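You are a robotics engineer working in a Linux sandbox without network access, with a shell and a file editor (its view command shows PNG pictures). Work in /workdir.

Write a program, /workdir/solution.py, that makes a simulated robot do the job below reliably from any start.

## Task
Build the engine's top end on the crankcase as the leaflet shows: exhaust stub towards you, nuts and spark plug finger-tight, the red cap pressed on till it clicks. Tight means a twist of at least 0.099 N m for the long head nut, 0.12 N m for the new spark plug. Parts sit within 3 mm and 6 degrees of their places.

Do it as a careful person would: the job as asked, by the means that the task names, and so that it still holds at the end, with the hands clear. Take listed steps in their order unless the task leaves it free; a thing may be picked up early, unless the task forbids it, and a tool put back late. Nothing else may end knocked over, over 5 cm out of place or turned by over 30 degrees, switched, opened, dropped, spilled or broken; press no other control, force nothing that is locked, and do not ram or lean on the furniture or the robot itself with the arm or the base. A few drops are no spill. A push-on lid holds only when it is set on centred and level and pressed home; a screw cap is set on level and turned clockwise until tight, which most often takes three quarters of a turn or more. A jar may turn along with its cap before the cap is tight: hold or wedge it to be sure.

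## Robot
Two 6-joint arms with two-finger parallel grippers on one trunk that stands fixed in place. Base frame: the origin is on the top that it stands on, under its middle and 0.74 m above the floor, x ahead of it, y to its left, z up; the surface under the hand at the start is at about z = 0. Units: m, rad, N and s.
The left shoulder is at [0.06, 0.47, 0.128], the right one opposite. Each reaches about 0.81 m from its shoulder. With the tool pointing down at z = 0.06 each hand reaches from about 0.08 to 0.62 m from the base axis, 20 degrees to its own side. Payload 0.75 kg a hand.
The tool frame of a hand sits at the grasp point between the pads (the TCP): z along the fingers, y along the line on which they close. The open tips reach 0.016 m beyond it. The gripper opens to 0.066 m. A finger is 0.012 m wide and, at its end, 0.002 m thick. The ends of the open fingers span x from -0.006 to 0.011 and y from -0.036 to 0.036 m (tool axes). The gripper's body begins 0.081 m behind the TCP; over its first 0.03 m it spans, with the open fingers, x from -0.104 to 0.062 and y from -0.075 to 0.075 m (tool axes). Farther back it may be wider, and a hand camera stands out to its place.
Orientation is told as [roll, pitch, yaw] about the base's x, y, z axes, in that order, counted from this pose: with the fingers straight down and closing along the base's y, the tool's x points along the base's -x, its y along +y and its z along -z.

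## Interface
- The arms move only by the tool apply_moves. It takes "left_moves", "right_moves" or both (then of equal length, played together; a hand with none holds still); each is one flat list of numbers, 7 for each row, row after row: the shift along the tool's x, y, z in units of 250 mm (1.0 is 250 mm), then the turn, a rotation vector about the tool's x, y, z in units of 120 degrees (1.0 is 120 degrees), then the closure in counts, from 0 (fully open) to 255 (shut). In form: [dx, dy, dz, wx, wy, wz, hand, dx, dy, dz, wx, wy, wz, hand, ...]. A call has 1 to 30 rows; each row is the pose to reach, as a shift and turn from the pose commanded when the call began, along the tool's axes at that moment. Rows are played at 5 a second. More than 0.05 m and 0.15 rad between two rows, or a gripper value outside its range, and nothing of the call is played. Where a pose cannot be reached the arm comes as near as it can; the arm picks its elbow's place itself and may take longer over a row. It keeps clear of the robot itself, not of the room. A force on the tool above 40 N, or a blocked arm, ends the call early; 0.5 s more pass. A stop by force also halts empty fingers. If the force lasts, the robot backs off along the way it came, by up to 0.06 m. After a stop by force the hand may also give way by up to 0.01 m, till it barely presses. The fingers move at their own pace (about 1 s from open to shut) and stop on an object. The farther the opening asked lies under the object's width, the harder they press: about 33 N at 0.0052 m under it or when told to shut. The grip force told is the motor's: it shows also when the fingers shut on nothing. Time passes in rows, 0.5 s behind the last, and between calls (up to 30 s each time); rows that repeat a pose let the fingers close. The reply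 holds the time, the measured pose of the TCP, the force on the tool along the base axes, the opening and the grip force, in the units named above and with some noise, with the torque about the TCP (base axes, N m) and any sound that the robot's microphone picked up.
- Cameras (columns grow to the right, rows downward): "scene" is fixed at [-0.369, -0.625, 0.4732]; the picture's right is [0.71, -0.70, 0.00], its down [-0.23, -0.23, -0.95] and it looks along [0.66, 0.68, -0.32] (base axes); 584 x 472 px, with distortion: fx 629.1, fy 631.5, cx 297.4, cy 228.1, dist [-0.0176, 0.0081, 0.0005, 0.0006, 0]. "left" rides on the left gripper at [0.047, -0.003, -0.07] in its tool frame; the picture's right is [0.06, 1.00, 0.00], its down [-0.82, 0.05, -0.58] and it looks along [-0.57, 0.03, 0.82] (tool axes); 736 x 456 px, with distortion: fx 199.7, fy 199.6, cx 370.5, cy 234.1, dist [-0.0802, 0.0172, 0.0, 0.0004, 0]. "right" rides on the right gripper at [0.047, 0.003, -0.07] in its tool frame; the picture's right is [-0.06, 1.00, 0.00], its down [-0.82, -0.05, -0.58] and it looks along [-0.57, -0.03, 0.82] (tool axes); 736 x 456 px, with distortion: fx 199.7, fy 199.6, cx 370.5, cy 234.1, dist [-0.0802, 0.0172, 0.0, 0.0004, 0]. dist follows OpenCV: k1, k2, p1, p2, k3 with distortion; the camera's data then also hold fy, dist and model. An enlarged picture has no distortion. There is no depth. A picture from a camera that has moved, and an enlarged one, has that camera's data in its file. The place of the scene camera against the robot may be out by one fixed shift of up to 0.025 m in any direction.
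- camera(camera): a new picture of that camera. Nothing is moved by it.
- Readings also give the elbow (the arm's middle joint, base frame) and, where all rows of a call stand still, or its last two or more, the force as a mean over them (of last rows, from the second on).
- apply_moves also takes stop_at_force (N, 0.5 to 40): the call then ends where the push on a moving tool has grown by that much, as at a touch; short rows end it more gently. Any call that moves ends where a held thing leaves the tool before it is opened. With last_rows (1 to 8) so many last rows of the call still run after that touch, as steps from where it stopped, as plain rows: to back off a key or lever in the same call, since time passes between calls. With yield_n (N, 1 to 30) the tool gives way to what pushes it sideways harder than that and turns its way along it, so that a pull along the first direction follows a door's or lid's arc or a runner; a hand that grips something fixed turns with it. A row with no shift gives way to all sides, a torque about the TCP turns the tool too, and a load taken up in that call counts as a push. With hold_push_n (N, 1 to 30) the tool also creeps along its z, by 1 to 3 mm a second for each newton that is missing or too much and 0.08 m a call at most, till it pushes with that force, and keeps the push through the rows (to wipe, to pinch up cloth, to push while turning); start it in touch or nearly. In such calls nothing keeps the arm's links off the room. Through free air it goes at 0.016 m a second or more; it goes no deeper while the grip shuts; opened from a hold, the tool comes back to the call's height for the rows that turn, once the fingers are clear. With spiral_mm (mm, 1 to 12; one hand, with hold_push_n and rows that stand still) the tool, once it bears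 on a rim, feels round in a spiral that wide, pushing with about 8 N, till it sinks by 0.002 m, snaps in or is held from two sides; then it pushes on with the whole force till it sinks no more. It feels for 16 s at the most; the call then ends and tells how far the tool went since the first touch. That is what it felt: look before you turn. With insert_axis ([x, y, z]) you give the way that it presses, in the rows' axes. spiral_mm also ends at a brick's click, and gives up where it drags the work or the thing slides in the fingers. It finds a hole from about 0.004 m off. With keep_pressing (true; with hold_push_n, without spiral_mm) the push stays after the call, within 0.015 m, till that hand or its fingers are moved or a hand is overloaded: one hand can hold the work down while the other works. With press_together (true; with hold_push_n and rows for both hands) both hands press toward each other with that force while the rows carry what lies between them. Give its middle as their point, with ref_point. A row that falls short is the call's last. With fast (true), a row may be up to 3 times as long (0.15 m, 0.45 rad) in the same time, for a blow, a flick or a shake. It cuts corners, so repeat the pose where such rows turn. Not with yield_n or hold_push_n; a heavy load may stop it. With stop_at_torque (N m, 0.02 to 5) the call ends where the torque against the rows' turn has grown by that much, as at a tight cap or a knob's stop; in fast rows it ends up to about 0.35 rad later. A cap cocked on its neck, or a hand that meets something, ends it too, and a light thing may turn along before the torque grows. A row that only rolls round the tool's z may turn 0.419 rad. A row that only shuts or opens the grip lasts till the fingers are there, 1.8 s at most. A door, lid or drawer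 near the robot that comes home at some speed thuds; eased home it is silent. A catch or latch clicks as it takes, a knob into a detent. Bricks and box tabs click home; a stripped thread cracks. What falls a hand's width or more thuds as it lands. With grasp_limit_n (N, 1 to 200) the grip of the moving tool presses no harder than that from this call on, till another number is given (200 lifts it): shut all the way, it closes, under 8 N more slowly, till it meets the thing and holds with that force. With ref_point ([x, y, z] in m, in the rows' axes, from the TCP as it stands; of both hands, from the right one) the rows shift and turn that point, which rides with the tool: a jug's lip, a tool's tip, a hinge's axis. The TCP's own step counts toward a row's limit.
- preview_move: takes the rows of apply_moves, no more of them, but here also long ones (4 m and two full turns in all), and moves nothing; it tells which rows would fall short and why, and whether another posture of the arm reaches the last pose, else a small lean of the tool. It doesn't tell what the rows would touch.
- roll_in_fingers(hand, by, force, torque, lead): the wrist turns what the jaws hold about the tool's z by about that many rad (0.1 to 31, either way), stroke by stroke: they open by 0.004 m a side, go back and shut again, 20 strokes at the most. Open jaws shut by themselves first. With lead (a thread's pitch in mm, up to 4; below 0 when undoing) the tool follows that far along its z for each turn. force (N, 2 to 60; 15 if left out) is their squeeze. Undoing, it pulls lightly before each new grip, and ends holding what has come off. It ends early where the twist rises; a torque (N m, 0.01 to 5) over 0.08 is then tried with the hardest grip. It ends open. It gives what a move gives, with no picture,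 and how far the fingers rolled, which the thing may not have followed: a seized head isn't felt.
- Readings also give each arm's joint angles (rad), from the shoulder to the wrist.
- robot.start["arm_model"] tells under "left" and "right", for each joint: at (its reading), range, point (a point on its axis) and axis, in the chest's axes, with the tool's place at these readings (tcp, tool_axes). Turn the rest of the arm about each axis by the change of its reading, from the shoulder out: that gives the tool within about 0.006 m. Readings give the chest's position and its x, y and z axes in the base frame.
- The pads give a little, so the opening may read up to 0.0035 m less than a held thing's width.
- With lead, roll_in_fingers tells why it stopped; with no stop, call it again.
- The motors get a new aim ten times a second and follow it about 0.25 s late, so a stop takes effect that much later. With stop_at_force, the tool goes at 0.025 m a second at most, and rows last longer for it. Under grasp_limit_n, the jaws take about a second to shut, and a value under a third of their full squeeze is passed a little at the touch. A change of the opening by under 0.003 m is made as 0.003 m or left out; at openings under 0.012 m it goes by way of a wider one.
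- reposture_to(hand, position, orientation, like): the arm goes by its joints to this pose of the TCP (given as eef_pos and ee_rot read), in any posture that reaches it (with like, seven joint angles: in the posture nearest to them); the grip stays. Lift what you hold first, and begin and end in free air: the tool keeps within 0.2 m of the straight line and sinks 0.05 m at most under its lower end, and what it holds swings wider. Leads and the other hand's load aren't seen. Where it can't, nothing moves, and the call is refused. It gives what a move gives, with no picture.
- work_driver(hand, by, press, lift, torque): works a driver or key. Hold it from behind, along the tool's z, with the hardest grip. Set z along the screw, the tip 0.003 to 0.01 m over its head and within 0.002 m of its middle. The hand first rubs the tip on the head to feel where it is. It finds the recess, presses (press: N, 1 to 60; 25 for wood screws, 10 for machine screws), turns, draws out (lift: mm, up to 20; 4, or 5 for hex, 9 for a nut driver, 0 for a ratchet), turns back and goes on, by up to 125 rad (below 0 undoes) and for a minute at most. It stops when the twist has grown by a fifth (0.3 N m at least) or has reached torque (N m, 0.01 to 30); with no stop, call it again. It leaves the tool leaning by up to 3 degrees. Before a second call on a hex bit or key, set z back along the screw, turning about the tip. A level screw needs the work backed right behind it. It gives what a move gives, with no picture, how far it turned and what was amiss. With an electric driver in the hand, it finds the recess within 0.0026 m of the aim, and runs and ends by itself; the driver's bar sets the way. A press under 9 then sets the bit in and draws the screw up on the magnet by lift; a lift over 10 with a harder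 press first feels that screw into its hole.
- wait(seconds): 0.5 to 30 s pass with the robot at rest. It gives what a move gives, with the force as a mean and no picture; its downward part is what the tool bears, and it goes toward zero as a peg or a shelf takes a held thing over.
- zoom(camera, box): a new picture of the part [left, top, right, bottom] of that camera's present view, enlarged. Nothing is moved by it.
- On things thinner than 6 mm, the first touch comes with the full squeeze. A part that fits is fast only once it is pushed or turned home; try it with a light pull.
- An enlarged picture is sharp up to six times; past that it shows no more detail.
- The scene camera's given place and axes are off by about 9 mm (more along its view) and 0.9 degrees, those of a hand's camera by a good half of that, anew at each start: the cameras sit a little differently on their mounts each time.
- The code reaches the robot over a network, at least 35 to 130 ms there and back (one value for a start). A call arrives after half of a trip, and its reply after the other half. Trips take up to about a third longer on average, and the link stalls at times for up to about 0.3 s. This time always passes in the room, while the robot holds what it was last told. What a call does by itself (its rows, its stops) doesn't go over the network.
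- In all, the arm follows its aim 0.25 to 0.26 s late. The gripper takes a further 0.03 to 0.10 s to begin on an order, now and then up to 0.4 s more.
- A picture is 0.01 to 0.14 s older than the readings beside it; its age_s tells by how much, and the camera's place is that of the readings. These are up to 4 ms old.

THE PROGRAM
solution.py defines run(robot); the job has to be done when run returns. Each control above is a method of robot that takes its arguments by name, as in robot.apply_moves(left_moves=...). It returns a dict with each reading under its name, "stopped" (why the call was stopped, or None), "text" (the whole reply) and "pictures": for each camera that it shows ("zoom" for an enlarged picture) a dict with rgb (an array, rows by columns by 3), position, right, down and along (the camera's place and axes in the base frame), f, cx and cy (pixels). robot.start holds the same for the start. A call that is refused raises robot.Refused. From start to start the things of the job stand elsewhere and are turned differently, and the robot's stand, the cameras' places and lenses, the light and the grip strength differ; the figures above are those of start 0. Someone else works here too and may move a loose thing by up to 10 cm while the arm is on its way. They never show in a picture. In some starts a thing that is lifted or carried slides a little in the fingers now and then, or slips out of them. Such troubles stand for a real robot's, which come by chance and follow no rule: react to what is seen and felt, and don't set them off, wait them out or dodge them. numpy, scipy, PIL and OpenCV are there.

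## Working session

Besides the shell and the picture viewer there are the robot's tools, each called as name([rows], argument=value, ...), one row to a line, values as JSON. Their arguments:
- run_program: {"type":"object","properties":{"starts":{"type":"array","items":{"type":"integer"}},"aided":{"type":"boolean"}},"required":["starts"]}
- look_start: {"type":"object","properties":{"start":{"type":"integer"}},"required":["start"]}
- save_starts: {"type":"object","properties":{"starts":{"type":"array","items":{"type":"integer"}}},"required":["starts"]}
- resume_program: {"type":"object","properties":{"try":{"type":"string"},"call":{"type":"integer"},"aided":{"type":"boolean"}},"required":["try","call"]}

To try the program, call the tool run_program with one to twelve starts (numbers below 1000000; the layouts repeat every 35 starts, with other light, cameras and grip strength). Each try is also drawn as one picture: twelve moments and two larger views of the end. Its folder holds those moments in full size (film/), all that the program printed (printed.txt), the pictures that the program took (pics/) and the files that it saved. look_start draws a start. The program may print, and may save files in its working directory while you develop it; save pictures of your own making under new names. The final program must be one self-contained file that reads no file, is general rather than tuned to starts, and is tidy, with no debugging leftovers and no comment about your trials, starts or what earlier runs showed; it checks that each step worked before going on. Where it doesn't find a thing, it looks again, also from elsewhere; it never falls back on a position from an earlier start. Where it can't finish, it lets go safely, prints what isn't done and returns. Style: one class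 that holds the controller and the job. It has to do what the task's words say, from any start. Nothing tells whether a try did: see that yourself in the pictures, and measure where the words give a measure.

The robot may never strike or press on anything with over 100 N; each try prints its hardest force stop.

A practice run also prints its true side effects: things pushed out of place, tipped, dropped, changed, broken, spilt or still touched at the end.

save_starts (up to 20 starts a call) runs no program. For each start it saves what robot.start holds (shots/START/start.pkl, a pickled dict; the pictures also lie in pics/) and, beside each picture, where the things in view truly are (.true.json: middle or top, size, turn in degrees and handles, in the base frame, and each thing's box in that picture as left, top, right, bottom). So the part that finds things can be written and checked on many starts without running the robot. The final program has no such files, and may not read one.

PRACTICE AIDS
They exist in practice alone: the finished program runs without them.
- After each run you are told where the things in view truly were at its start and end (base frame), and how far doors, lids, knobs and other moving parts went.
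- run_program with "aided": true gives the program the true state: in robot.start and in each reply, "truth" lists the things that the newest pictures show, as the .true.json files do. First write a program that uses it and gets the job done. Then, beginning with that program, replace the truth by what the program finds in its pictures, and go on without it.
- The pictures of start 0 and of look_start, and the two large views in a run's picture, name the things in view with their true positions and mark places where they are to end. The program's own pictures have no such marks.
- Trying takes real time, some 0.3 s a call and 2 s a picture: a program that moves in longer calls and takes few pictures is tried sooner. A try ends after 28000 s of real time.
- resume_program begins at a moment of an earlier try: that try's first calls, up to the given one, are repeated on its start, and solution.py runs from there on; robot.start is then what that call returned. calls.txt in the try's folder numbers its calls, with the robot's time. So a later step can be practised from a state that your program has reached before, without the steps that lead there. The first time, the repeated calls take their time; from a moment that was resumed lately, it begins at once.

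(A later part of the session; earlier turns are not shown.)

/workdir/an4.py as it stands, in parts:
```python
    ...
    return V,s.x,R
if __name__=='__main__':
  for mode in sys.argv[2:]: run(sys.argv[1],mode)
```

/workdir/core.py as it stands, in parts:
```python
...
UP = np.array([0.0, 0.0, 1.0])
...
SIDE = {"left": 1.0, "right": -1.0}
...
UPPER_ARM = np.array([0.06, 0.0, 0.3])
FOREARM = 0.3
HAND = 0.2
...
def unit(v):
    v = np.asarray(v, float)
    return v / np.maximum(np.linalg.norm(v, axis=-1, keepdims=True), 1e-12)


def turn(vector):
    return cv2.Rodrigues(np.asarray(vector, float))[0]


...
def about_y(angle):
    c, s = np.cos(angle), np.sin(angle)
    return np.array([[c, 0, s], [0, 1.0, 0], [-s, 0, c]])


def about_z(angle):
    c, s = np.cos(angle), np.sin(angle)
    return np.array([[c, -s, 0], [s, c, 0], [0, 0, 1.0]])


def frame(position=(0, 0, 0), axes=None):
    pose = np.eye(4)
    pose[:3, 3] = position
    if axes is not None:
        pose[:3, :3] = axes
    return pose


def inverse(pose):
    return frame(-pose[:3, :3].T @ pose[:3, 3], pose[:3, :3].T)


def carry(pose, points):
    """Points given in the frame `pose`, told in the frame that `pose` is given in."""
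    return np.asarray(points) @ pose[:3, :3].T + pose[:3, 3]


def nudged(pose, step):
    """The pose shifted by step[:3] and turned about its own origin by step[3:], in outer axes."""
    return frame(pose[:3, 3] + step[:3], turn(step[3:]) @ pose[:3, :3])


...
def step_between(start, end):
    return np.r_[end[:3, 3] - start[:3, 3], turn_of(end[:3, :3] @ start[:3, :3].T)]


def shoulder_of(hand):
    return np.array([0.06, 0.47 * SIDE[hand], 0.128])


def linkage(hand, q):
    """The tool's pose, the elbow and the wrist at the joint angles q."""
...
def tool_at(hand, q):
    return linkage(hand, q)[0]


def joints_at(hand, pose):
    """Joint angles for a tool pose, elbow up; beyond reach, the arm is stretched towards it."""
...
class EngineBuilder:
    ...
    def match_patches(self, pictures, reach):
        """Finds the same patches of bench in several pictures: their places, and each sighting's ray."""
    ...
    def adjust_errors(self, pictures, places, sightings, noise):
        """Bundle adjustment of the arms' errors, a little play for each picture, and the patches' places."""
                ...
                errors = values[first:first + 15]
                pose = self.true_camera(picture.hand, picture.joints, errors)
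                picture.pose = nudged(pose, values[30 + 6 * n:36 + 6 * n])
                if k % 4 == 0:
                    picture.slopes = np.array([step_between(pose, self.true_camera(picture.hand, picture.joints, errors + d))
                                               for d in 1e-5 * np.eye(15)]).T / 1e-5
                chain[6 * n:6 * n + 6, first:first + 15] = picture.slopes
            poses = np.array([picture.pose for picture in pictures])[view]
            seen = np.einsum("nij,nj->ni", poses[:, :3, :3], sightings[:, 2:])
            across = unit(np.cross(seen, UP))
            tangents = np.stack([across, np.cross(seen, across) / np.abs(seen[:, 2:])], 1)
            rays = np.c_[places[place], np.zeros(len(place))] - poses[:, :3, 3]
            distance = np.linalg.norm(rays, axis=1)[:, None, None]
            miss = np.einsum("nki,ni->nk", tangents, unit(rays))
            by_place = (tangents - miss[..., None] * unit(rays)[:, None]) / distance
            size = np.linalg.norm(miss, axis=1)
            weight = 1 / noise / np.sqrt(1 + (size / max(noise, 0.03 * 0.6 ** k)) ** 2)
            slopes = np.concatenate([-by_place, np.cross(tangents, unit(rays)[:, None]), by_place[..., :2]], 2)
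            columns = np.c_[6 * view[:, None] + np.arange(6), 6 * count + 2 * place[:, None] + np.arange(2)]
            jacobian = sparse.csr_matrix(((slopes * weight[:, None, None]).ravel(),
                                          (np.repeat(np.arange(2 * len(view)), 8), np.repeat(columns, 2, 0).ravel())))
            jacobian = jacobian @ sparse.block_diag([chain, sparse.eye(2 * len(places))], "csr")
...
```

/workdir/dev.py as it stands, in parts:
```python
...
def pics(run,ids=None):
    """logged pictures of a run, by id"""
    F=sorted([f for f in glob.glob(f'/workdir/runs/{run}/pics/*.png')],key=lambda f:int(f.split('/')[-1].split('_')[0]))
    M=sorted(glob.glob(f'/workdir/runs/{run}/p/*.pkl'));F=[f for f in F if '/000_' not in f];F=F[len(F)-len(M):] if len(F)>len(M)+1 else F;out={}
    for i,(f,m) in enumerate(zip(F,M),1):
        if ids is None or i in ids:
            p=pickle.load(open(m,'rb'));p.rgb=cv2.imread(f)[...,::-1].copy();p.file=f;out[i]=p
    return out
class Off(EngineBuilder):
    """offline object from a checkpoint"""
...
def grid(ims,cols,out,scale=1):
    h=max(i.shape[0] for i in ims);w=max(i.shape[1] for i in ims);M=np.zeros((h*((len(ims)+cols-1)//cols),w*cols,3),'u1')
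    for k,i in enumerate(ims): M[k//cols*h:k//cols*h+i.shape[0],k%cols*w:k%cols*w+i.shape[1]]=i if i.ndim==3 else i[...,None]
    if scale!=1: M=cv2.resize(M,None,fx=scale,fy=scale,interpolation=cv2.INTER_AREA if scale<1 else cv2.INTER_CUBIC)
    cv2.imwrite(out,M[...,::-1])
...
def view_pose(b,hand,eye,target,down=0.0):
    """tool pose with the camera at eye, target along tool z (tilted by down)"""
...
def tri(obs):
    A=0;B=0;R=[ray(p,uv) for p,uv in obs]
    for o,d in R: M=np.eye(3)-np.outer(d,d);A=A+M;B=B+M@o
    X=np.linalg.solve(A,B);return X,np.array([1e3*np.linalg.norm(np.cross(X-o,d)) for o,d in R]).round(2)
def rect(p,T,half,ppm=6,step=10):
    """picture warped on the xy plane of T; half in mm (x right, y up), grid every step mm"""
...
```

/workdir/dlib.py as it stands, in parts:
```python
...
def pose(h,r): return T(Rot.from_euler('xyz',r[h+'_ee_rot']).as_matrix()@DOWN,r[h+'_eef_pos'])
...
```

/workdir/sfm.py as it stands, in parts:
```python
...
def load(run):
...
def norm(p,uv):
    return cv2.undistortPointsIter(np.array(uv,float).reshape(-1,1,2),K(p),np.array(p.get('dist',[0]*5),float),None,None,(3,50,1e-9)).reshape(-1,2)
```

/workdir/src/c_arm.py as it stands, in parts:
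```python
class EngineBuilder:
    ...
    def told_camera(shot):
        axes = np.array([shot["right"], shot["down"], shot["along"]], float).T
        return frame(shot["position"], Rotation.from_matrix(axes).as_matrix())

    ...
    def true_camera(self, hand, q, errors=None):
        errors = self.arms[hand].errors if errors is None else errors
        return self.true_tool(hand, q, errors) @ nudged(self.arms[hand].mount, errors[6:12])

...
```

View /workdir/v/a.png

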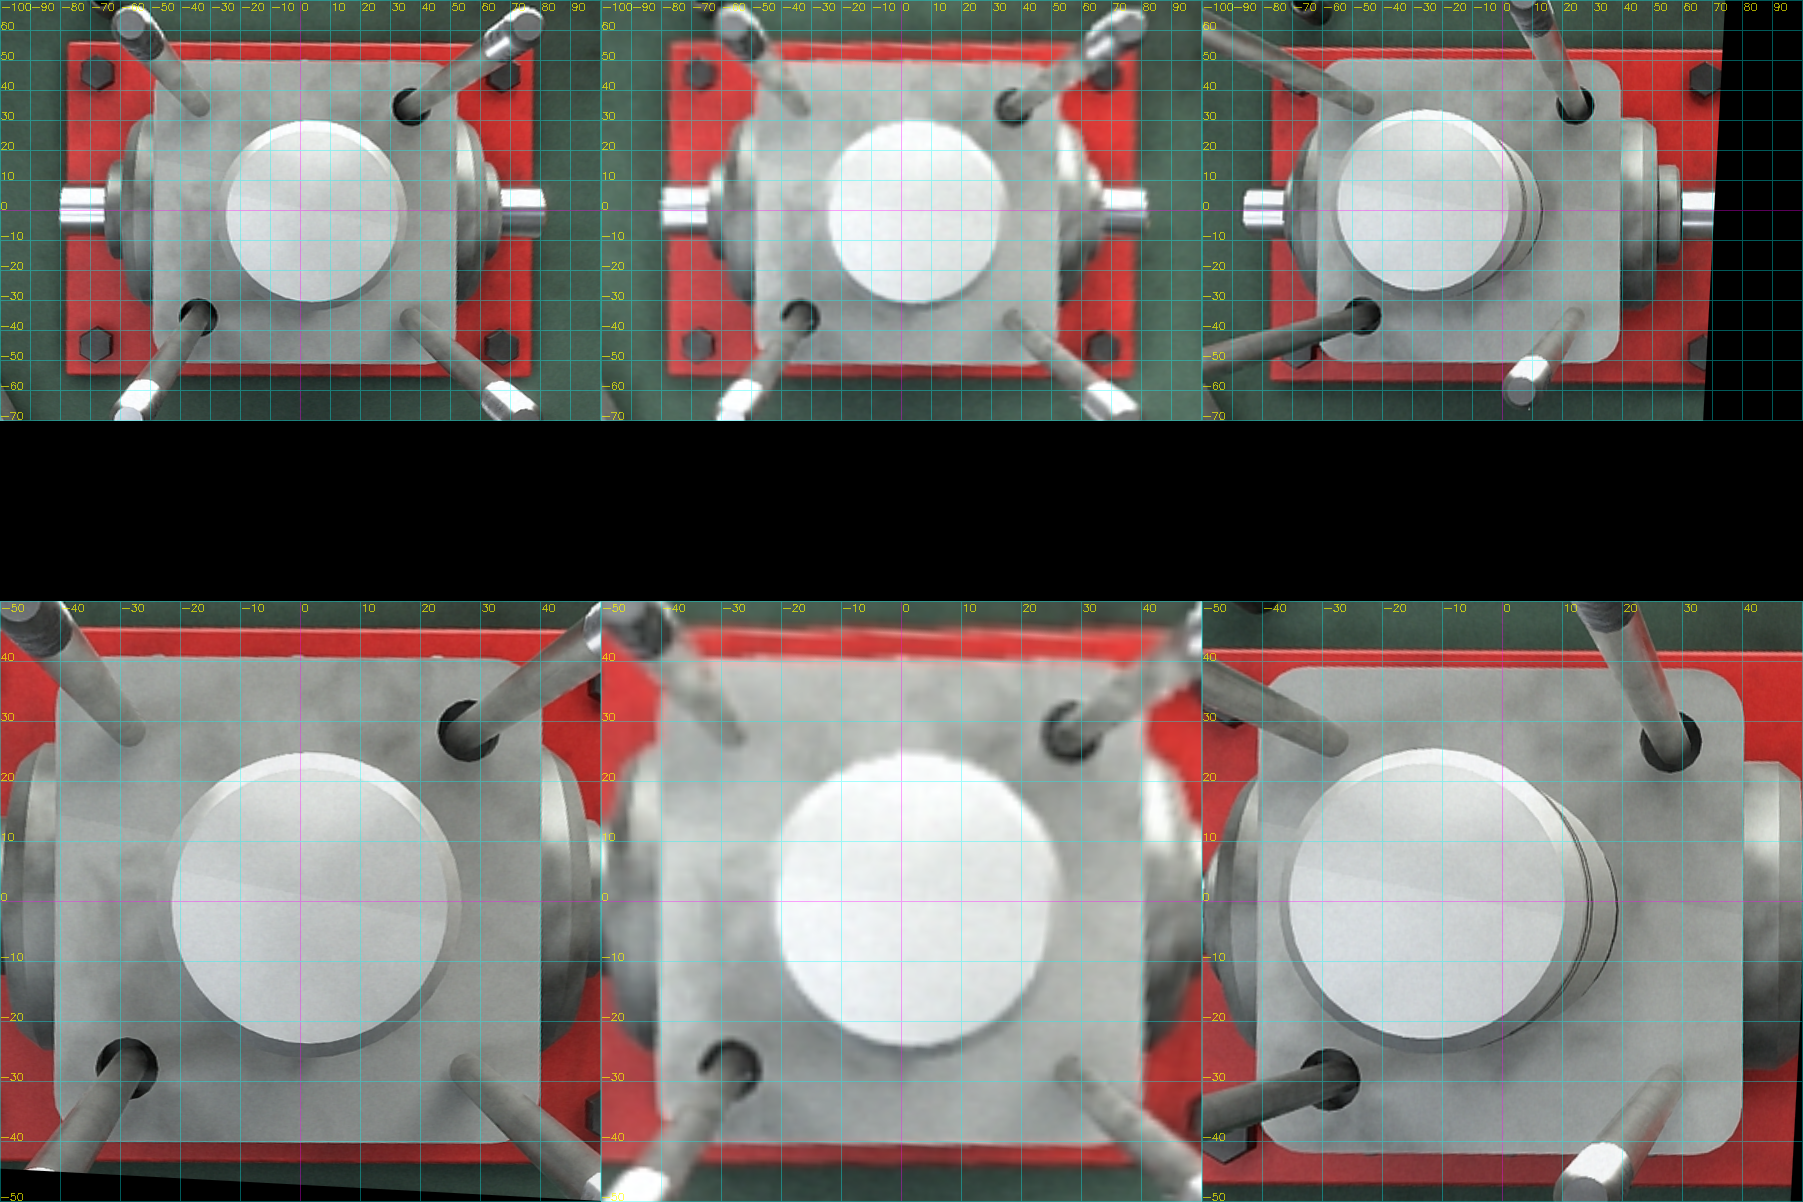

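```bash
cd /workdir; cat > an8.py <<'E'
from dev import *
b=Off('006_start0','calib');S=list(pics('006_start0',range(1,25)).values());P=pics('007_start0')
for p in S: p.pose=b.true_camera(p.hand,p.joints)
L=S+list(P.values())
pl,si=b.match_patches(L,8)
v=si[:,0].astype(int);k=si[:,1].astype(int)
X=np.zeros((len(si),2))
for n,(i,d) in enumerate(zip(v,si[:,2:])):
    T=L[i].pose;r=T[:3,:3]@d;X[n]=(T[:3,3]-r*T[2,3]/r[2])[:2]
ref=np.array([np.median(X[(k==j)&(v<24)],0) if ((k==j)&(v<24)).sum()>1 else [np.nan]*2 for j in range(len(pl))])
E=(X-ref[k])*1e3
import json
for i,p in enumerate(L):
    m=(v==i)&np.isfinite(E[:,0])
    j=json.load(open(p.file[:-4]+'.json'));told=b.told_camera(j);d=step_between(tool_at(p.hand,p.joints)@b.arms[p.hand].mount,told)*1e3
    if m.sum()>3: print(i-23,p.hand[0],m.sum(),np.median(E[m],0).round(1),p.joints.round(2),p.pose[2,3].round(2),d.round(1))
E
python3 an8.py
```

```text
-23 l 193 [0.1 0.6] [-0.1  -0.4   1.89 -0.02  1.64 -0.1 ] 0.32 [-0.4 -0.4 -0.1 -0.6  2.1 -0.7]
-22 l 125 [-0.3  0.2] [-0.41 -0.16  1.69  0.09  1.37  0.27] 0.31 [-0.7 -0.1  0.5  1.2  0.6  1.2]
-21 l 118 [-0.4  1. ] [-0.48 -0.06  1.58 -0.24  1.31  1.28] 0.31 [-0.9  0.4  0.4  1.8 -2.   1.4]
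-20 l 140 [ 0.6 -0. ] [-0.77  0.24  1.19 -0.14  1.34 -0.24] 0.31 [-1.   0.3  0.6  1.2  0.1 -1.1]
-19 l 173 [0.  0.3] [-0.93  0.24  1.09  0.23  2.08 -1.53] 0.34 [-0.2  0.6  0.  -0.7 -0.5  0.7]
-18 l 225 [0.  0.3] [-0.95  0.22  1.22 -0.15  1.51 -1.31] 0.32 [ 0.   0.4  0.3 -1.1  0.2 -0.4]
-17 l 157 [0.7 0.1] [-1.16  0.13  1.35 -0.18  1.48 -0.12] 0.31 [-0.9  0.2  0.5  1.2 -0.4 -1.6]
-16 l 99 [-0.1  0.1] [-1.07  0.13  1.37 -0.42  1.74  1.15] 0.3 [-0.5  0.7  0.7  2.2 -2.4 -0.1]
-15 l 177 [-0.  -0.6] [-1.04 -0.3   1.83 -0.15  1.7   1.92] 0.31 [-1.1  1.1 -0.   3.  -3.8  0.2]
-14 l 128 [-0.3  0.6] [-0.64 -0.44  1.99 -0.51  1.25  1.01] 0.29 [-0.8  0.5  0.3  1.9 -1.3  0.5]
-13 l 143 [-0.1 -0.4] [-0.9  -0.61  2.04  0.38  1.2  -0.77] 0.32 [-0.9  0.2  0.   1.8 -0.6 -1.4]
-12 l 110 [-0.1 -0.4] [-0.81 -0.19  1.64 -0.01  2.04 -1.67] 0.34 [ 0.   0.5  0.3  0.9 -0.3  2.9]
-11 r 143 [0.8 2.1] [ 0.11 -0.39  1.87  0.01  1.65  0.11] 0.33 [-0.5 -0.2 -0.  -0.6  0.3 -0.9]
-10 r 93 [0. 0.] [ 0.42 -0.15  1.69 -0.1   1.37 -0.26] 0.31 [-0.4  0.   0.1  0.2 -0.5 -1.1]
-9 r 107 [0.8 0.1] [ 0.48 -0.05  1.57  0.23  1.31 -1.28] 0.31 [-0.2  1.1  0.3  1.2 -1.1  3.1]
-8 r 155 [0.1 0. ] [0.78 0.24 1.19 0.13 1.34 0.24] 0.32 [-0.2 -0.2 -0.2  0.1  0.5 -3.2]
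-7 r 112 [-0.6 -0. ] [ 0.93  0.25  1.08 -0.23  2.09  1.54] 0.34 [-1.  -0.2  0.8  1.9 -2.3 -1.5]
-6 r 209 [-0.3 -0.8] [0.95 0.23 1.23 0.14 1.5  1.31] 0.32 [-0.7 -0.8  0.3  1.7 -0.6 -1.8]
-5 r 205 [ 0.8 -1. ] [1.16 0.14 1.34 0.18 1.48 0.12] 0.32 [ 0.1  0.2 -0.2 -1.8 -1.1 -0.2]
-4 r 96 [-0.7  0. ] [ 1.07  0.14  1.36  0.42  1.74 -1.15] 0.31 [ 0.6  0.8 -0.3 -0.9 -2.4 -1.8]
-3 r 156 [ 0.2 -0.4] [ 1.05 -0.29  1.81  0.15  1.71 -1.9 ] 0.31 [-0.5  1.3 -0.3 -0.3 -2.1 -0.4]
-2 r 145 [ 0.1 -0.2] [ 0.64 -0.43  1.98  0.51  1.25 -1.02] 0.3 [ 0.1  0.1  0.3  0.1 -2.7 -0.6]
-1 r 114 [-1.3 -1.1] [ 0.92 -0.61  2.04 -0.38  1.21  0.78] 0.32 [-0.2 -0.5 -0.6 -0.4 -0.3 -2.3]
0 r 79 [-0.1  0. ] [ 0.81 -0.18  1.64  0.    2.05  1.68] 0.34 [-1.2  0.3  0.2  1.4  0.2 -0.3]
2 r 31 [-0.7  0.1] [ 0.8   0.08  1.33 -0.03  1.7   0.81] 0.34 [ 0.  -0.2 -0.  -0.2 -1.3 -2.4]
3 r 4 [-0.2 -4.4] [ 1.03  0.71  0.49 -0.04  1.9   1.04] 0.29 [-0.6 -0.3  0.6  0.7 -0.3 -1.2]
4 r 29 [ 1.  -0.2] [ 1.03  0.71  0.49 -0.04  1.9   1.04] 0.29 [-0.6 -0.3  0.6  0.7 -0.4 -1.2]
5 r 137 [ 0.6 -0.7] [ 1.03  0.71  0.49 -0.04  1.9   1.04] 0.29 [-0.6 -0.3  0.7  0.8 -0.4 -1.2]
6 r 10 [-1.2 -0.1] [ 1.11  0.55  0.79 -0.04  1.77 -0.46] 0.29 [ 0.6  0.4  0.3 -0.6 -2.9 -1.8]
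7 r 60 [-0.9 -0.2] [ 1.11  0.55  0.79 -0.04  1.77 -0.46] 0.29 [ 0.6  0.4  0.3 -0.6 -2.9 -1.8]
11 r 22 [10.7  6.4] [ 0.27  0.25  2.35  1.7   1.35 -0.74] 0.16 [-1.2  0.1 -1.8 -3.8  3.  -3.5]
12 r 28 [1.7 1.9] [ 0.65  0.07  2.49  0.45  1.22 -0.31] 0.1 [-0.2 -0.2 -0.3  0.2  1.4  0.4]
13 r 27 [1.9 0.8] [ 0.65  0.07  2.49  0.45  1.22 -0.31] 0.1 [-0.2 -0.  -0.3  1.6  1.9 -0.5]
14 r 27 [2.  0.7] [ 0.65  0.07  2.49  0.45  1.22 -0.31] 0.1 [-0.2  0.2 -0.2  1.7  2.6 -0.8]
15 r 27 [1.8 0.6] [ 0.65  0.07  2.49  0.45  1.22 -0.31] 0.1 [-0.2  0.3 -0.2  1.7  2.4 -0.9]
18 r 4 [1.8 0.7] [ 1.28  0.21  1.92 -0.04  0.98  1.29] 0.12 [-0.5 -0.4  0.4 -0.4  0.   0.7]
32 l 4 [-0.9 -1. ] [-0.64 -0.01  1.98 -0.04  1.15 -0.65] 0.18 [-0.3  0.3  0.6 -0.1 -0.5  0.2]
33 l 7 [1.  0.7] [-0.84 -0.13  2.26 -0.03  1.01 -0.85] 0.14 [-0.3  0.3  0.5  0.3  0.3  1.4]
35 l 6 [1.7 0.3] [-0.49  0.16  1.91 -0.04  1.08 -0.5 ] 0.14 [-1.   0.2  0.1  0.4  3.5  0.3]
36 l 22 [-0.2  0.5] [-0.63  0.53  1.01 -0.03  1.59 -0.65] 0.23 [-0.2 -0.   0.3  0.2 -0.2 -0.6]
37 l 14 [1.1 1.1] [-0.75  0.33  1.48 -0.03  1.35 -0.76] 0.19 [-0.6  0.1  0.3 -0.7  0.9  1. ]
38 l 6 [-0.2  2.2] [-1.02  0.26  1.61 -0.03  1.28 -1.04] 0.18 [-0.4  0.4 -0.   0.3 -0.5  0.5]
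39 l 20 [ 0.7 -0. ] [-1.23  0.18  1.84 -0.02  1.13 -1.25] 0.15 [-0.2  0.6  0.6  0.1 -0.5 -1.4]
40 l 13 [-1.9  0.3] [-0.08 -0.1   2.59 -1.34  0.94  0.33] 0.14 [-0.9  1.2 -0.5  1.1 -0.2  0.8]
42 l 5 [ 1.  -2.1] [-0.08 -0.1   2.59 -1.34  0.94  0.33] 0.14 [-1.2  1.3 -0.9  1.6  0.9  2.8]
43 l 51 [-1.6  3.4] [-0.44 -0.07  2.05 -1.8   1.16 -0.  ] 0.34 [-0.5  1.2 -0.3 -1.  -3.9 -0.8]
45 l 49 [-1.2  4.7] [-0.44 -0.06  2.05 -1.8   1.16 -0.  ] 0.34 [-0.5  1.  -0.1 -0.9 -2.1 -0.8]
47 l 49 [-2.  5.] [-0.44 -0.06  2.05 -1.8   1.16 -0.  ] 0.34 [-0.1  0.9 -0.  -1.1 -2.3  0. ]
```

```bash
cd /workdir; cat > an9.py <<'E'
from dev import *
import json,sys
def toldq(b,p):
    j=json.load(open(p.file[:-4]+'.json'));return joints_at(p.hand,b.told_camera(j)@inverse(b.arms[p.hand].mount))
for run in ('006_start0','006_start3'):
  for mode in (0,1):
    b=Off(run,'calib');S=list(pics(run,range(1,25)).values())
    for p in S:
        if mode: p.joints=toldq(b,p)
        p.pose=b.true_camera(p.hand,p.joints)
    for r,n in((6,.002),(4,.0016)): b.adjust_errors(S,*b.match_patches(S,r),n)
    for h in SIDE: print(h,np.degrees(b.arms[h].errors[:6]).round(2),(b.arms[h].errors[6:9]*1e3).round(1),np.degrees(b.arms[h].errors[9:]).round(2))
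E
python3 an9.py; python3 -c "
import pickle,numpy as np
np.set_printoptions(precision=5,suppress=True,linewidth=200)
C=pickle.load(open('runs/007_start0/calls.pkl','rb'))
for c in C[:8]:
    r=c['reply'];print(c['name'],{k:v for k,v in r.items() if k.startswith('right_') and ('pos' in k or 'rot' in k or 'joint' in k)})
"
```

```text
calib 576 3561 0.00102 0.89 play [0.18 0.26 0.26 1.25 0.92 1.03]
calib 577 3542 0.00095 0.9 play [0.2  0.27 0.28 1.34 0.98 1.12]
left [-0.77 -0.34  0.79  1.35  0.04  0.4 ] [ 3.1 -2.9 -1. ] [ 0.15 -0.49  0.05  0.06 -0.09 -0.21]
right [-1.15 -0.57  0.3   2.17  2.27 -1.81] [-4.3  4.6  1.8] [ 0.15 -0.09 -0.19  0.14  0.15  0.05]
calib 579 3549 0.00101 0.89 play [0.12 0.22 0.25 1.4  0.83 0.72]
calib 577 3528 0.00094 0.89 play [0.14 0.22 0.26 1.47 0.9  0.79]
left [-0.76 -0.26  0.71  1.28  0.07  0.4 ] [ 3.5 -2.4 -0.4] [ 0.12 -0.6   0.05  0.13 -0.03 -0.05]
right [-1.12 -0.51  0.32  2.22  2.23 -1.84] [-4.3  5.5  1.9] [ 0.14 -0.12 -0.2   0.15  0.09 -0.01]
calib 577 3258 0.00123 0.9 play [0.17 0.2  0.24 1.15 0.72 1.02]
calib 570 3196 0.00117 0.9 play [0.19 0.22 0.27 1.2  0.74 1.1 ]
left [ 0.63 -0.42  0.4   0.31  0.48  1.83] [-0.2  3.1 -2.2] [ 0.17 -0.1   0.15  0.21 -0.    0.04]
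right [-0.17 -0.56  0.31  2.3  -2.29  3.77] [ 9.6 -0.8  0.2] [ 0.19 -0.32  0.35  0.01  0.01  0.16]
calib 580 3278 0.00125 0.9 play [0.14 0.18 0.24 1.16 0.64 0.81]
calib 576 3225 0.00113 0.9 play [0.16 0.21 0.26 1.24 0.66 0.89]
left [ 0.62 -0.31  0.26  0.32  0.47  1.87] [-0.2  3.6 -1.8] [ 0.17 -0.02  0.15  0.12  0.02  0.06]
right [-0.12 -0.51  0.24  2.26 -2.31  3.73] [ 8.6 -0.3  1. ] [ 0.14 -0.27  0.34  0.04  0.01  0.12]
apply_moves {'right_eef_pos': [0.3331, -0.1973, 0.2699], 'right_ee_rot': [0.0, -0.046, -0.017], 'right_joint angles': [0.803, 0.08, 0.0, 1.332, -0.033, 1.7, 0.813]}
zoom {}
zoom {}
apply_moves {'right_eef_pos': [0.3382, -0.021, 0.2245], 'right_ee_rot': [0.012, -0.051, -0.023], 'right_joint angles': [1.03, 0.712, 0.0, 0.492, -0.04, 1.902, 1.038]}
zoom {}
zoom {}
camera {}
apply_moves {'right_eef_pos': [0.2976, -0.0787, 0.221], 'right_ee_rot': [-0.04, 0.014, 1.55], 'right_joint angles': [1.044, 0.346, 0.0, 1.122, -0.042, 1.665, -0.511]}
```

```bash
cd /workdir
python3 -c "
from dev import *
P=pics('007_start0')
for n,o in dict(boss={38:(371,209),39:(372,209)},b1={38:(232,150),39:(233,148)},b2={38:(494,266),39:(497,226)},b3={38:(328,351),39:(330,287)},b4={38:(429,21),39:(425,58)},
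 wash={21:(365,158),22:(367,175)},pin={21:(367,162),22:(367,186)},sock={23:(371,122),24:(368,166)}).items(): print(n,*tri([(P[i],uv) for i,uv in o.items()]))
r=np.radians
grid([rect(P[32],frame([.278,.267,.017],about_z(r(3))),50,6),rect(P[34],frame([.417,.292,.017],about_z(r(-6))),50,6),rect(P[36],frame([.4145,.174,.07],about_z(r(30))),50,6),
 rect(P[38],frame([.221,.113,.03],about_z(r(30))),50,6),rect(P[38],frame([.221,.113,.016],about_z(r(30))),50,6),rect(P[2],frame([.335,-.228,.009],about_z(r(-90))),(100,110),3,20)],3,'v/a.png')
"
```

```text
boss [0.2156 0.1138 0.0292] [0.29 0.29]
b1 [0.205  0.0761 0.0186] [0.12 0.12]
b2 [0.2267 0.152  0.0188] [0.03 0.03]
b3 [0.2535 0.1032 0.0186] [0.1 0.1]
b4 [0.1781 0.1249 0.0175] [0.1 0.1]
wash [ 0.3014 -0.2056  0.0226] [0.12 0.12]
pin [ 0.3018 -0.2055  0.0243] [0.03 0.03]
sock [ 0.4066 -0.184   0.0268] [0.25 0.25]
```

View /workdir/v/a.png

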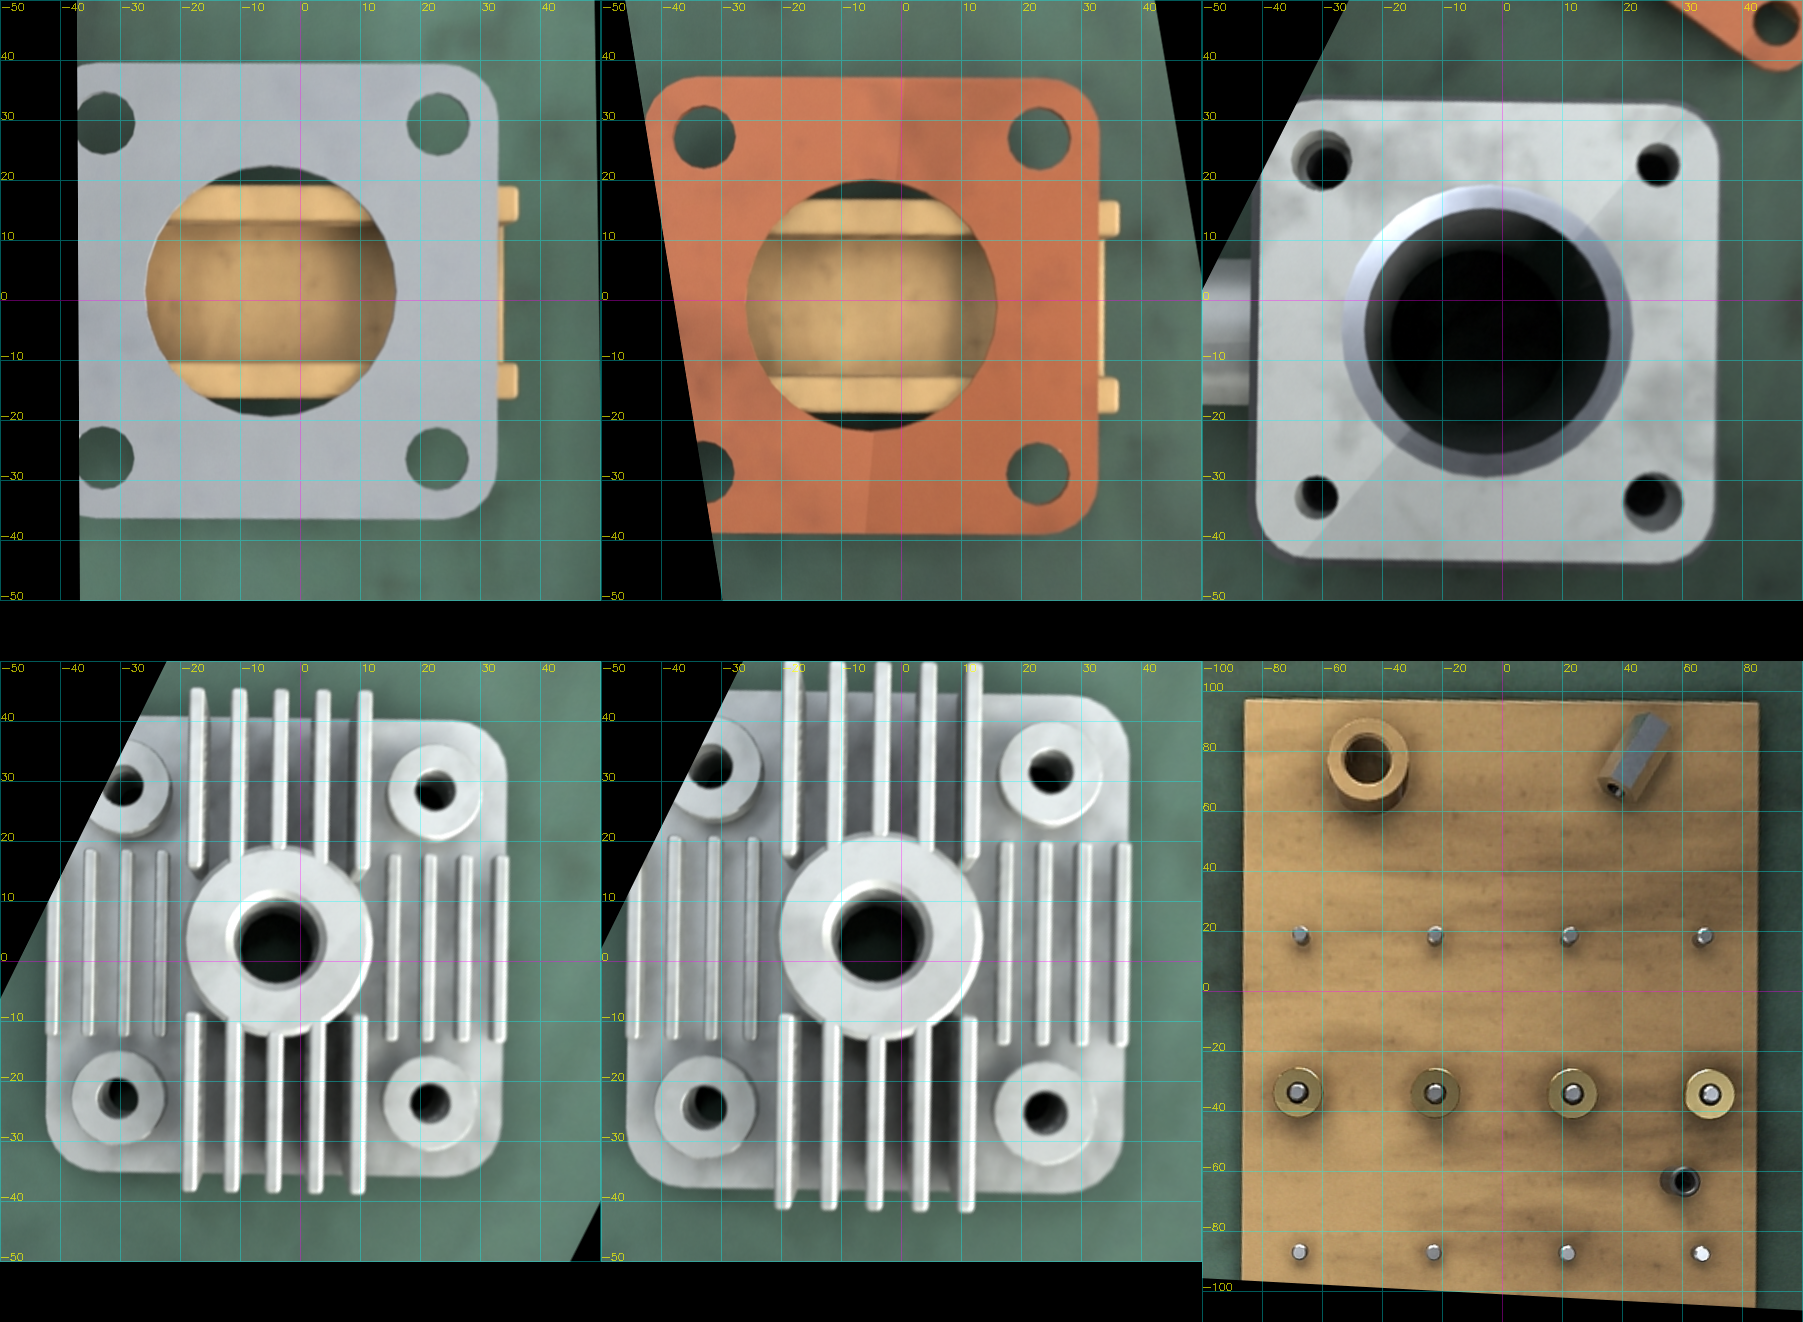

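```bash
cd /workdir; cat > an10.py <<'E'
from dev import *
import core,sys,json
from scipy.optimize import least_squares
# free per-picture BA once -> information on each pose; then compare arm models
def load(run,extra=None):
    b=Off(run,'calib');S=list(pics(run,range(1,25)).values())
    if extra: S+=[p for i,p in pics(extra).items() if i not in(13,14,15,3,6,9,10,8,44,45,46,47,48)]
    for p in S: p.pose=b.true_camera(p.hand,p.joints)
    pl,si=b.match_patches(S,7);return b,S,pl,si
def cam(b,p,e):
    q=p.joints+e[:6];h=p.hand
    pose,elbow,wrist=linkage(h,p.joints);out=np.array([np.cos(q[0]),np.sin(q[0]),0])
    q=q.copy();q[1]+=e[12]*((wrist-shoulder_of(h))@out-.4)/.4;q[2]+=e[13]*((wrist-elbow)@out-.28)/.28
    q[4]+=e[14]*(about_z(q[0])@about_y(q[1]+q[2])@about_z(q[3]))[:,1]@np.cross(UP,pose[:3,2])
    q[3]+=e[24]*(about_z(q[0])@about_y(q[1]+q[2]))[:,2]@np.cross(UP,pose[:3,2])
    q+=e[25:31]*(p.joints-[0,0,1.5,0,1.5,0])
    up=about_z(q[0])@about_y(q[1]);el=up@(UPPER_ARM+[0,0,e[21]]);fo=up@about_y(q[2]);w=el+fo[:,2]*(FOREARM+e[22]);A=fo@about_z(q[3])@about_y(q[4])@about_z(q[5])
    T=frame(shoulder_of(h)+e[15:18],turn(e[18:21]))@frame(w+A[:,2]*HAND,A)
    return T@nudged(b.arms[h].mount,e[6:12])
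N=31
def solve(b,S,pl,si,sp,play=1):
    v=si[:,0].astype(int);k=si[:,1].astype(int);n=len(S);pl=pl.copy()
    x=np.zeros(2*N+6*n)
    for i,h in enumerate(SIDE): x[N*i:N*i+15]=b.arms[h].errors*(sp[:15]>1e-6)
    spread=np.r_[sp,sp,np.tile([.3e-3]*3+[.001]*3,n)*play]
    for it in range(8):
        ch=np.zeros((6*n,len(x)));ch[:,2*N:]=np.eye(6*n);Ps=[]
        for j,p in enumerate(S):
            f=N*list(SIDE).index(p.hand);e=x[f:f+N];T=cam(b,p,e);Ps.append(nudged(T,x[2*N+6*j:2*N+6*j+6]))
            if it%4==0: p.sl=np.array([step_between(T,cam(b,p,e+d)) for d in 1e-5*np.eye(N)]).T/1e-5
            ch[6*j:6*j+6,f:f+N]=p.sl
        P=np.array(Ps)[v];seen=np.einsum('nij,nj->ni',P[:,:3,:3],si[:,2:]);ac=unit(np.cross(seen,UP));tg=np.stack([ac,np.cross(seen,ac)/abs(seen[:,2:])],1)
        r=np.c_[pl[k],np.zeros(len(k))]-P[:,:3,3];d=np.linalg.norm(r,axis=1)[:,None,None];m=np.einsum('nki,ni->nk',tg,unit(r));bp=(tg-m[...,None]*unit(r)[:,None])/d
        sz=np.linalg.norm(m,axis=1);no=.0012;c=max(no*1.5,.01*.5**it);w=1/no/np.sqrt(1+(sz/c)**2)
        sl=np.concatenate([-bp,np.cross(tg,unit(r)[:,None]),bp[...,:2]],2);col=np.c_[6*v[:,None]+np.arange(6),6*n+2*k[:,None]+np.arange(2)]
        J=sparse.csr_matrix(((sl*w[:,None,None]).ravel(),(np.repeat(np.arange(2*len(v)),8),np.repeat(col,2,0).ravel())),shape=(2*len(v),6*n+2*len(pl)))@sparse.block_diag([ch,sparse.eye(2*len(pl))],'csr')
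        pr=np.r_[1/spread**2,np.ones(2*len(pl))];g=J.T@(m*w[:,None]).ravel()+pr*np.r_[x,np.zeros(2*len(pl))]
        st=-sparse.linalg.spsolve((J.T@J+sparse.diags(pr)).tocsc(),g);x+=st[:len(x)];pl+=st[len(x):].reshape(-1,2)
    return x,(c/no)**2*np.log1p((sz/c)**2).sum(),((x/spread)**2)[2*N:].sum(),((x/spread)**2)[:2*N].sum()
base=np.r_[[.03]*6,[.006]*3,[.009]*3,[.006]*3,[1e-7]*16]
def w(**k):
    s=base.copy()
    if 'pos' in k: s[15:18]=.005
    if 'rot' in k: s[18:20]=.01
    if 'link' in k: s[21:23]=.002
    if 'gain' in k: s[25:31]=.005
    if 'roll' in k: s[24]=.006
    return s
if __name__=='__main__':
  for run,ex in(('006_start0','007_start0'),('006_start3',None)):
    D=load(run,ex)
    for k in({},dict(pos=1),dict(pos=1,rot=1),dict(link=1),dict(gain=1),dict(pos=1,rot=1,link=1,gain=1,roll=1)):
        x,c,pc,mc=solve(*D,w(**k));print(run,list(k),round(c+pc+mc),round(pc),round(mc))
        for i in(0,N): print('    ',(x[i:i+N]*1e3)[w(**k)>1e-6].round(1).tolist())
E
python3 an10.py
```

```text
006_start0 [] 6132 272 12
     [-13.0, -4.9, 11.6, 23.2, 1.3, 7.7, 3.2, -3.1, -0.6, 2.4, -8.6, 1.0, 0.2, 0.3, -2.2]
     [-18.7, -10.0, 6.8, 37.0, 38.3, -30.2, -4.3, 4.3, 1.4, 2.7, -1.2, -3.2, 0.5, -10.7, 1.5]
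006_start0 ['pos'] 6093 256 14
     [-11.8, -3.6, 8.5, 22.9, 3.1, 7.1, 3.1, -3.1, -1.5, 2.1, -8.8, 1.0, -0.9, -1.3, -3.1, -0.8, 0.5, -1.3]
     [-16.5, -9.0, 3.4, 37.2, 40.7, -29.5, -4.4, 4.5, 0.4, 3.1, -1.1, -3.2, -0.8, -12.4, -0.9, 0.8, -0.5, -1.7]
006_start0 ['pos', 'rot'] 5964 169 11
     [-11.2, -2.6, 8.2, 22.0, 3.0, 7.3, 3.1, -3.2, -1.4, 2.1, -8.5, 1.0, -1.2, -4.5, -3.4, -0.6, 0.6, -0.7, 0.8, -0.7]
     [-14.7, -8.8, 3.1, 32.9, 39.6, -29.3, -4.5, 4.4, 0.4, 3.4, -1.7, -3.1, 0.8, -6.6, -0.3, 0.6, -0.6, -1.2, 3.1, 6.0]
006_start0 ['link'] 6107 263 12
     [-13.0, -5.3, 10.7, 23.1, 2.6, 7.4, 3.0, -3.2, -1.3, 2.3, -8.7, 1.0, 0.3, -0.6, -2.5, -1.4, 0.1]
     [-18.4, -9.3, 5.7, 37.0, 38.8, -30.0, -4.4, 4.5, 1.0, 2.8, -1.1, -3.2, 0.2, -10.2, 0.5, -0.8, 0.0]
006_start0 ['gain'] 6106 259 14
     [-11.7, -7.2, 13.1, 23.4, 1.4, 7.4, 3.2, -3.0, -0.6, 2.5, -8.4, 1.0, -6.9, -0.6, -1.7, 1.6, 5.5, -0.9, 0.2, 1.4, 0.2]
     [-17.8, -9.4, 5.7, 37.5, 38.6, -30.3, -4.2, 4.4, 1.4, 2.8, -1.4, -3.2, -1.8, -7.9, 1.4, -0.6, 1.9, 1.0, -1.4, 0.9, 0.7]
006_start0 ['pos', 'rot', 'link', 'gain', 'roll'] 5933 143 14
     [-10.8, -3.6, 8.5, 22.4, 3.5, 7.0, 3.2, -3.2, -1.6, 2.2, -7.8, 1.0, -3.1, 0.2, -2.5, -0.8, 0.8, -0.5, 0.6, -1.4, -0.4, 0.5, -5.1, 0.0, 4.2, 2.1, -1.2, 2.9, -0.1]
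     [-14.2, -8.3, 3.0, 32.7, 39.5, -29.6, -4.5, 4.6, -0.2, 3.7, -1.2, -3.2, 4.1, 0.5, -1.3, 0.8, -0.8, -0.2, 3.4, 5.6, -1.3, 0.3, -4.8, -0.3, 2.0, 3.8, -0.9, 0.6, 0.5]
006_start3 [] 5109 173 15
     [11.0, -7.2, 6.8, 5.2, 8.6, 32.1, -0.2, 3.0, -2.3, 2.7, -1.8, 2.6, 3.5, 0.2, 0.2]
     [-3.3, -10.8, 6.7, 40.5, -40.4, 65.7, 9.5, -0.8, 0.2, 3.3, -5.5, 6.1, 0.5, 0.5, 3.2]
006_start3 ['pos'] 5054 142 15
     [9.6, -4.8, 0.7, 5.0, 12.2, 30.9, -0.5, 2.9, -3.7, 2.2, -1.6, 2.5, 1.3, 0.3, -1.9, 0.2, 0.8, -2.4]
     [-2.5, -7.7, -1.2, 40.9, -36.0, 67.2, 9.1, -0.6, -1.7, 4.0, -5.3, 6.2, -2.6, 0.5, 0.6, -0.2, -0.8, -3.2]
006_start3 ['pos', 'rot'] 4974 81 16
     [9.1, -7.8, -0.9, 7.1, 12.2, 30.6, -0.3, 3.0, -4.0, 2.4, -2.2, 2.4, 1.3, 0.2, -2.6, 0.2, 0.7, -2.0, 2.2, 6.1]
     [-0.4, -6.3, -1.2, 35.6, -36.9, 68.0, 9.1, -0.7, -1.8, 4.2, -5.5, 6.3, -0.8, -0.3, -0.5, -0.2, -0.7, -2.8, 4.3, 4.9]
006_start3 ['link'] 5079 150 16
     [10.9, -7.0, 5.2, 5.0, 10.2, 32.1, -0.4, 2.8, -3.2, 2.5, -1.8, 2.6, 3.2, 0.6, -0.4, -1.8, 0.1]
     [-3.1, -7.8, 2.5, 40.7, -39.3, 66.1, 9.3, -0.7, -0.5, 3.6, -5.4, 6.1, -1.6, 1.0, 2.5, -1.2, -0.7]
006_start3 ['gain'] 5072 148 16
     [12.6, -8.3, 8.6, 5.5, 8.0, 32.3, -0.2, 3.0, -2.8, 2.7, -1.6, 2.6, 0.9, 0.4, -2.0, 2.0, 0.7, -1.8, 2.1, -1.6, 0.4]
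     [-3.9, -11.1, 9.8, 40.6, -42.9, 65.7, 9.4, -0.8, -0.7, 3.6, -5.2, 6.1, 0.7, 0.2, 0.5, 1.3, 0.1, 0.1, 2.6, -1.2, 1.6]
006_start3 ['pos', 'rot', 'link', 'gain', 'roll'] 4951 61 17
     [9.3, -10.7, 0.7, 7.3, 13.0, 30.9, -0.4, 2.9, -4.7, 2.7, -1.6, 2.5, 1.7, -0.2, -2.8, 0.3, 0.5, -2.5, 2.7, 6.0, -0.8, 0.9, -2.0, 0.4, 1.8, 0.6, 2.2, 1.1, -0.4]
     [-0.7, -5.7, 1.1, 35.8, -39.4, 67.9, 9.0, -0.7, -2.4, 4.2, -5.0, 6.2, -0.9, -0.1, -0.3, -0.3, -0.5, -3.1, 4.5, 4.0, 0.2, -0.4, -1.5, -0.0, -1.4, -1.2, 1.7, 1.2, 1.0]
```

```bash
cd /workdir; python3 -c "
from dev import *
P=pics('007_start0');b=Off('006_start0','calib');C=pickle.load(open('runs/007_start0/calls.pkl','rb'))
def tool(p):
    b.reading=[c['reply'] for c in C if c['n']<=p.call and 'right_opening' in c['reply']][-1];return b.tool('right')
XZ=np.array([[1,0,0],[0,0,1],[0,-1,0.]]);XZ=np.c_[[1,0,0],[0,0,-1],[0,1,0]];YZ=np.c_[[0,1,0],[0,0,-1],[-1,0,0]]
print(carry(inverse(tool(P[43])),P[43].pose[:3,3]),carry(inverse(tool(P[45])),P[45].pose[:3,3]))
grid([rect(P[44],tool(P[44])@frame([0,.036,-.04],XZ),(50,60),5),rect(P[45],tool(P[45])@frame([0,0,-.04],YZ),(80,60),4),rect(P[48],tool(P[48])@frame([0,-.036,-.04],XZ),(50,60),5),
rect(P[43],tool(P[43])@frame([0,0,-.1],XZ),(130,130),2,20),rect(P[45],tool(P[45])@frame([0,0,-.1],YZ),(130,130),2,20),rect(P[11],frame([.29,-.03,.1],np.c_[[1,0,0],[0,0,1],[0,-1,0]]),(70,100),3)],3,'v/a.png')
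"
```

```text
[ 0.0053  0.3042 -0.0824] [-0.3045  0.0054 -0.081 ]
```

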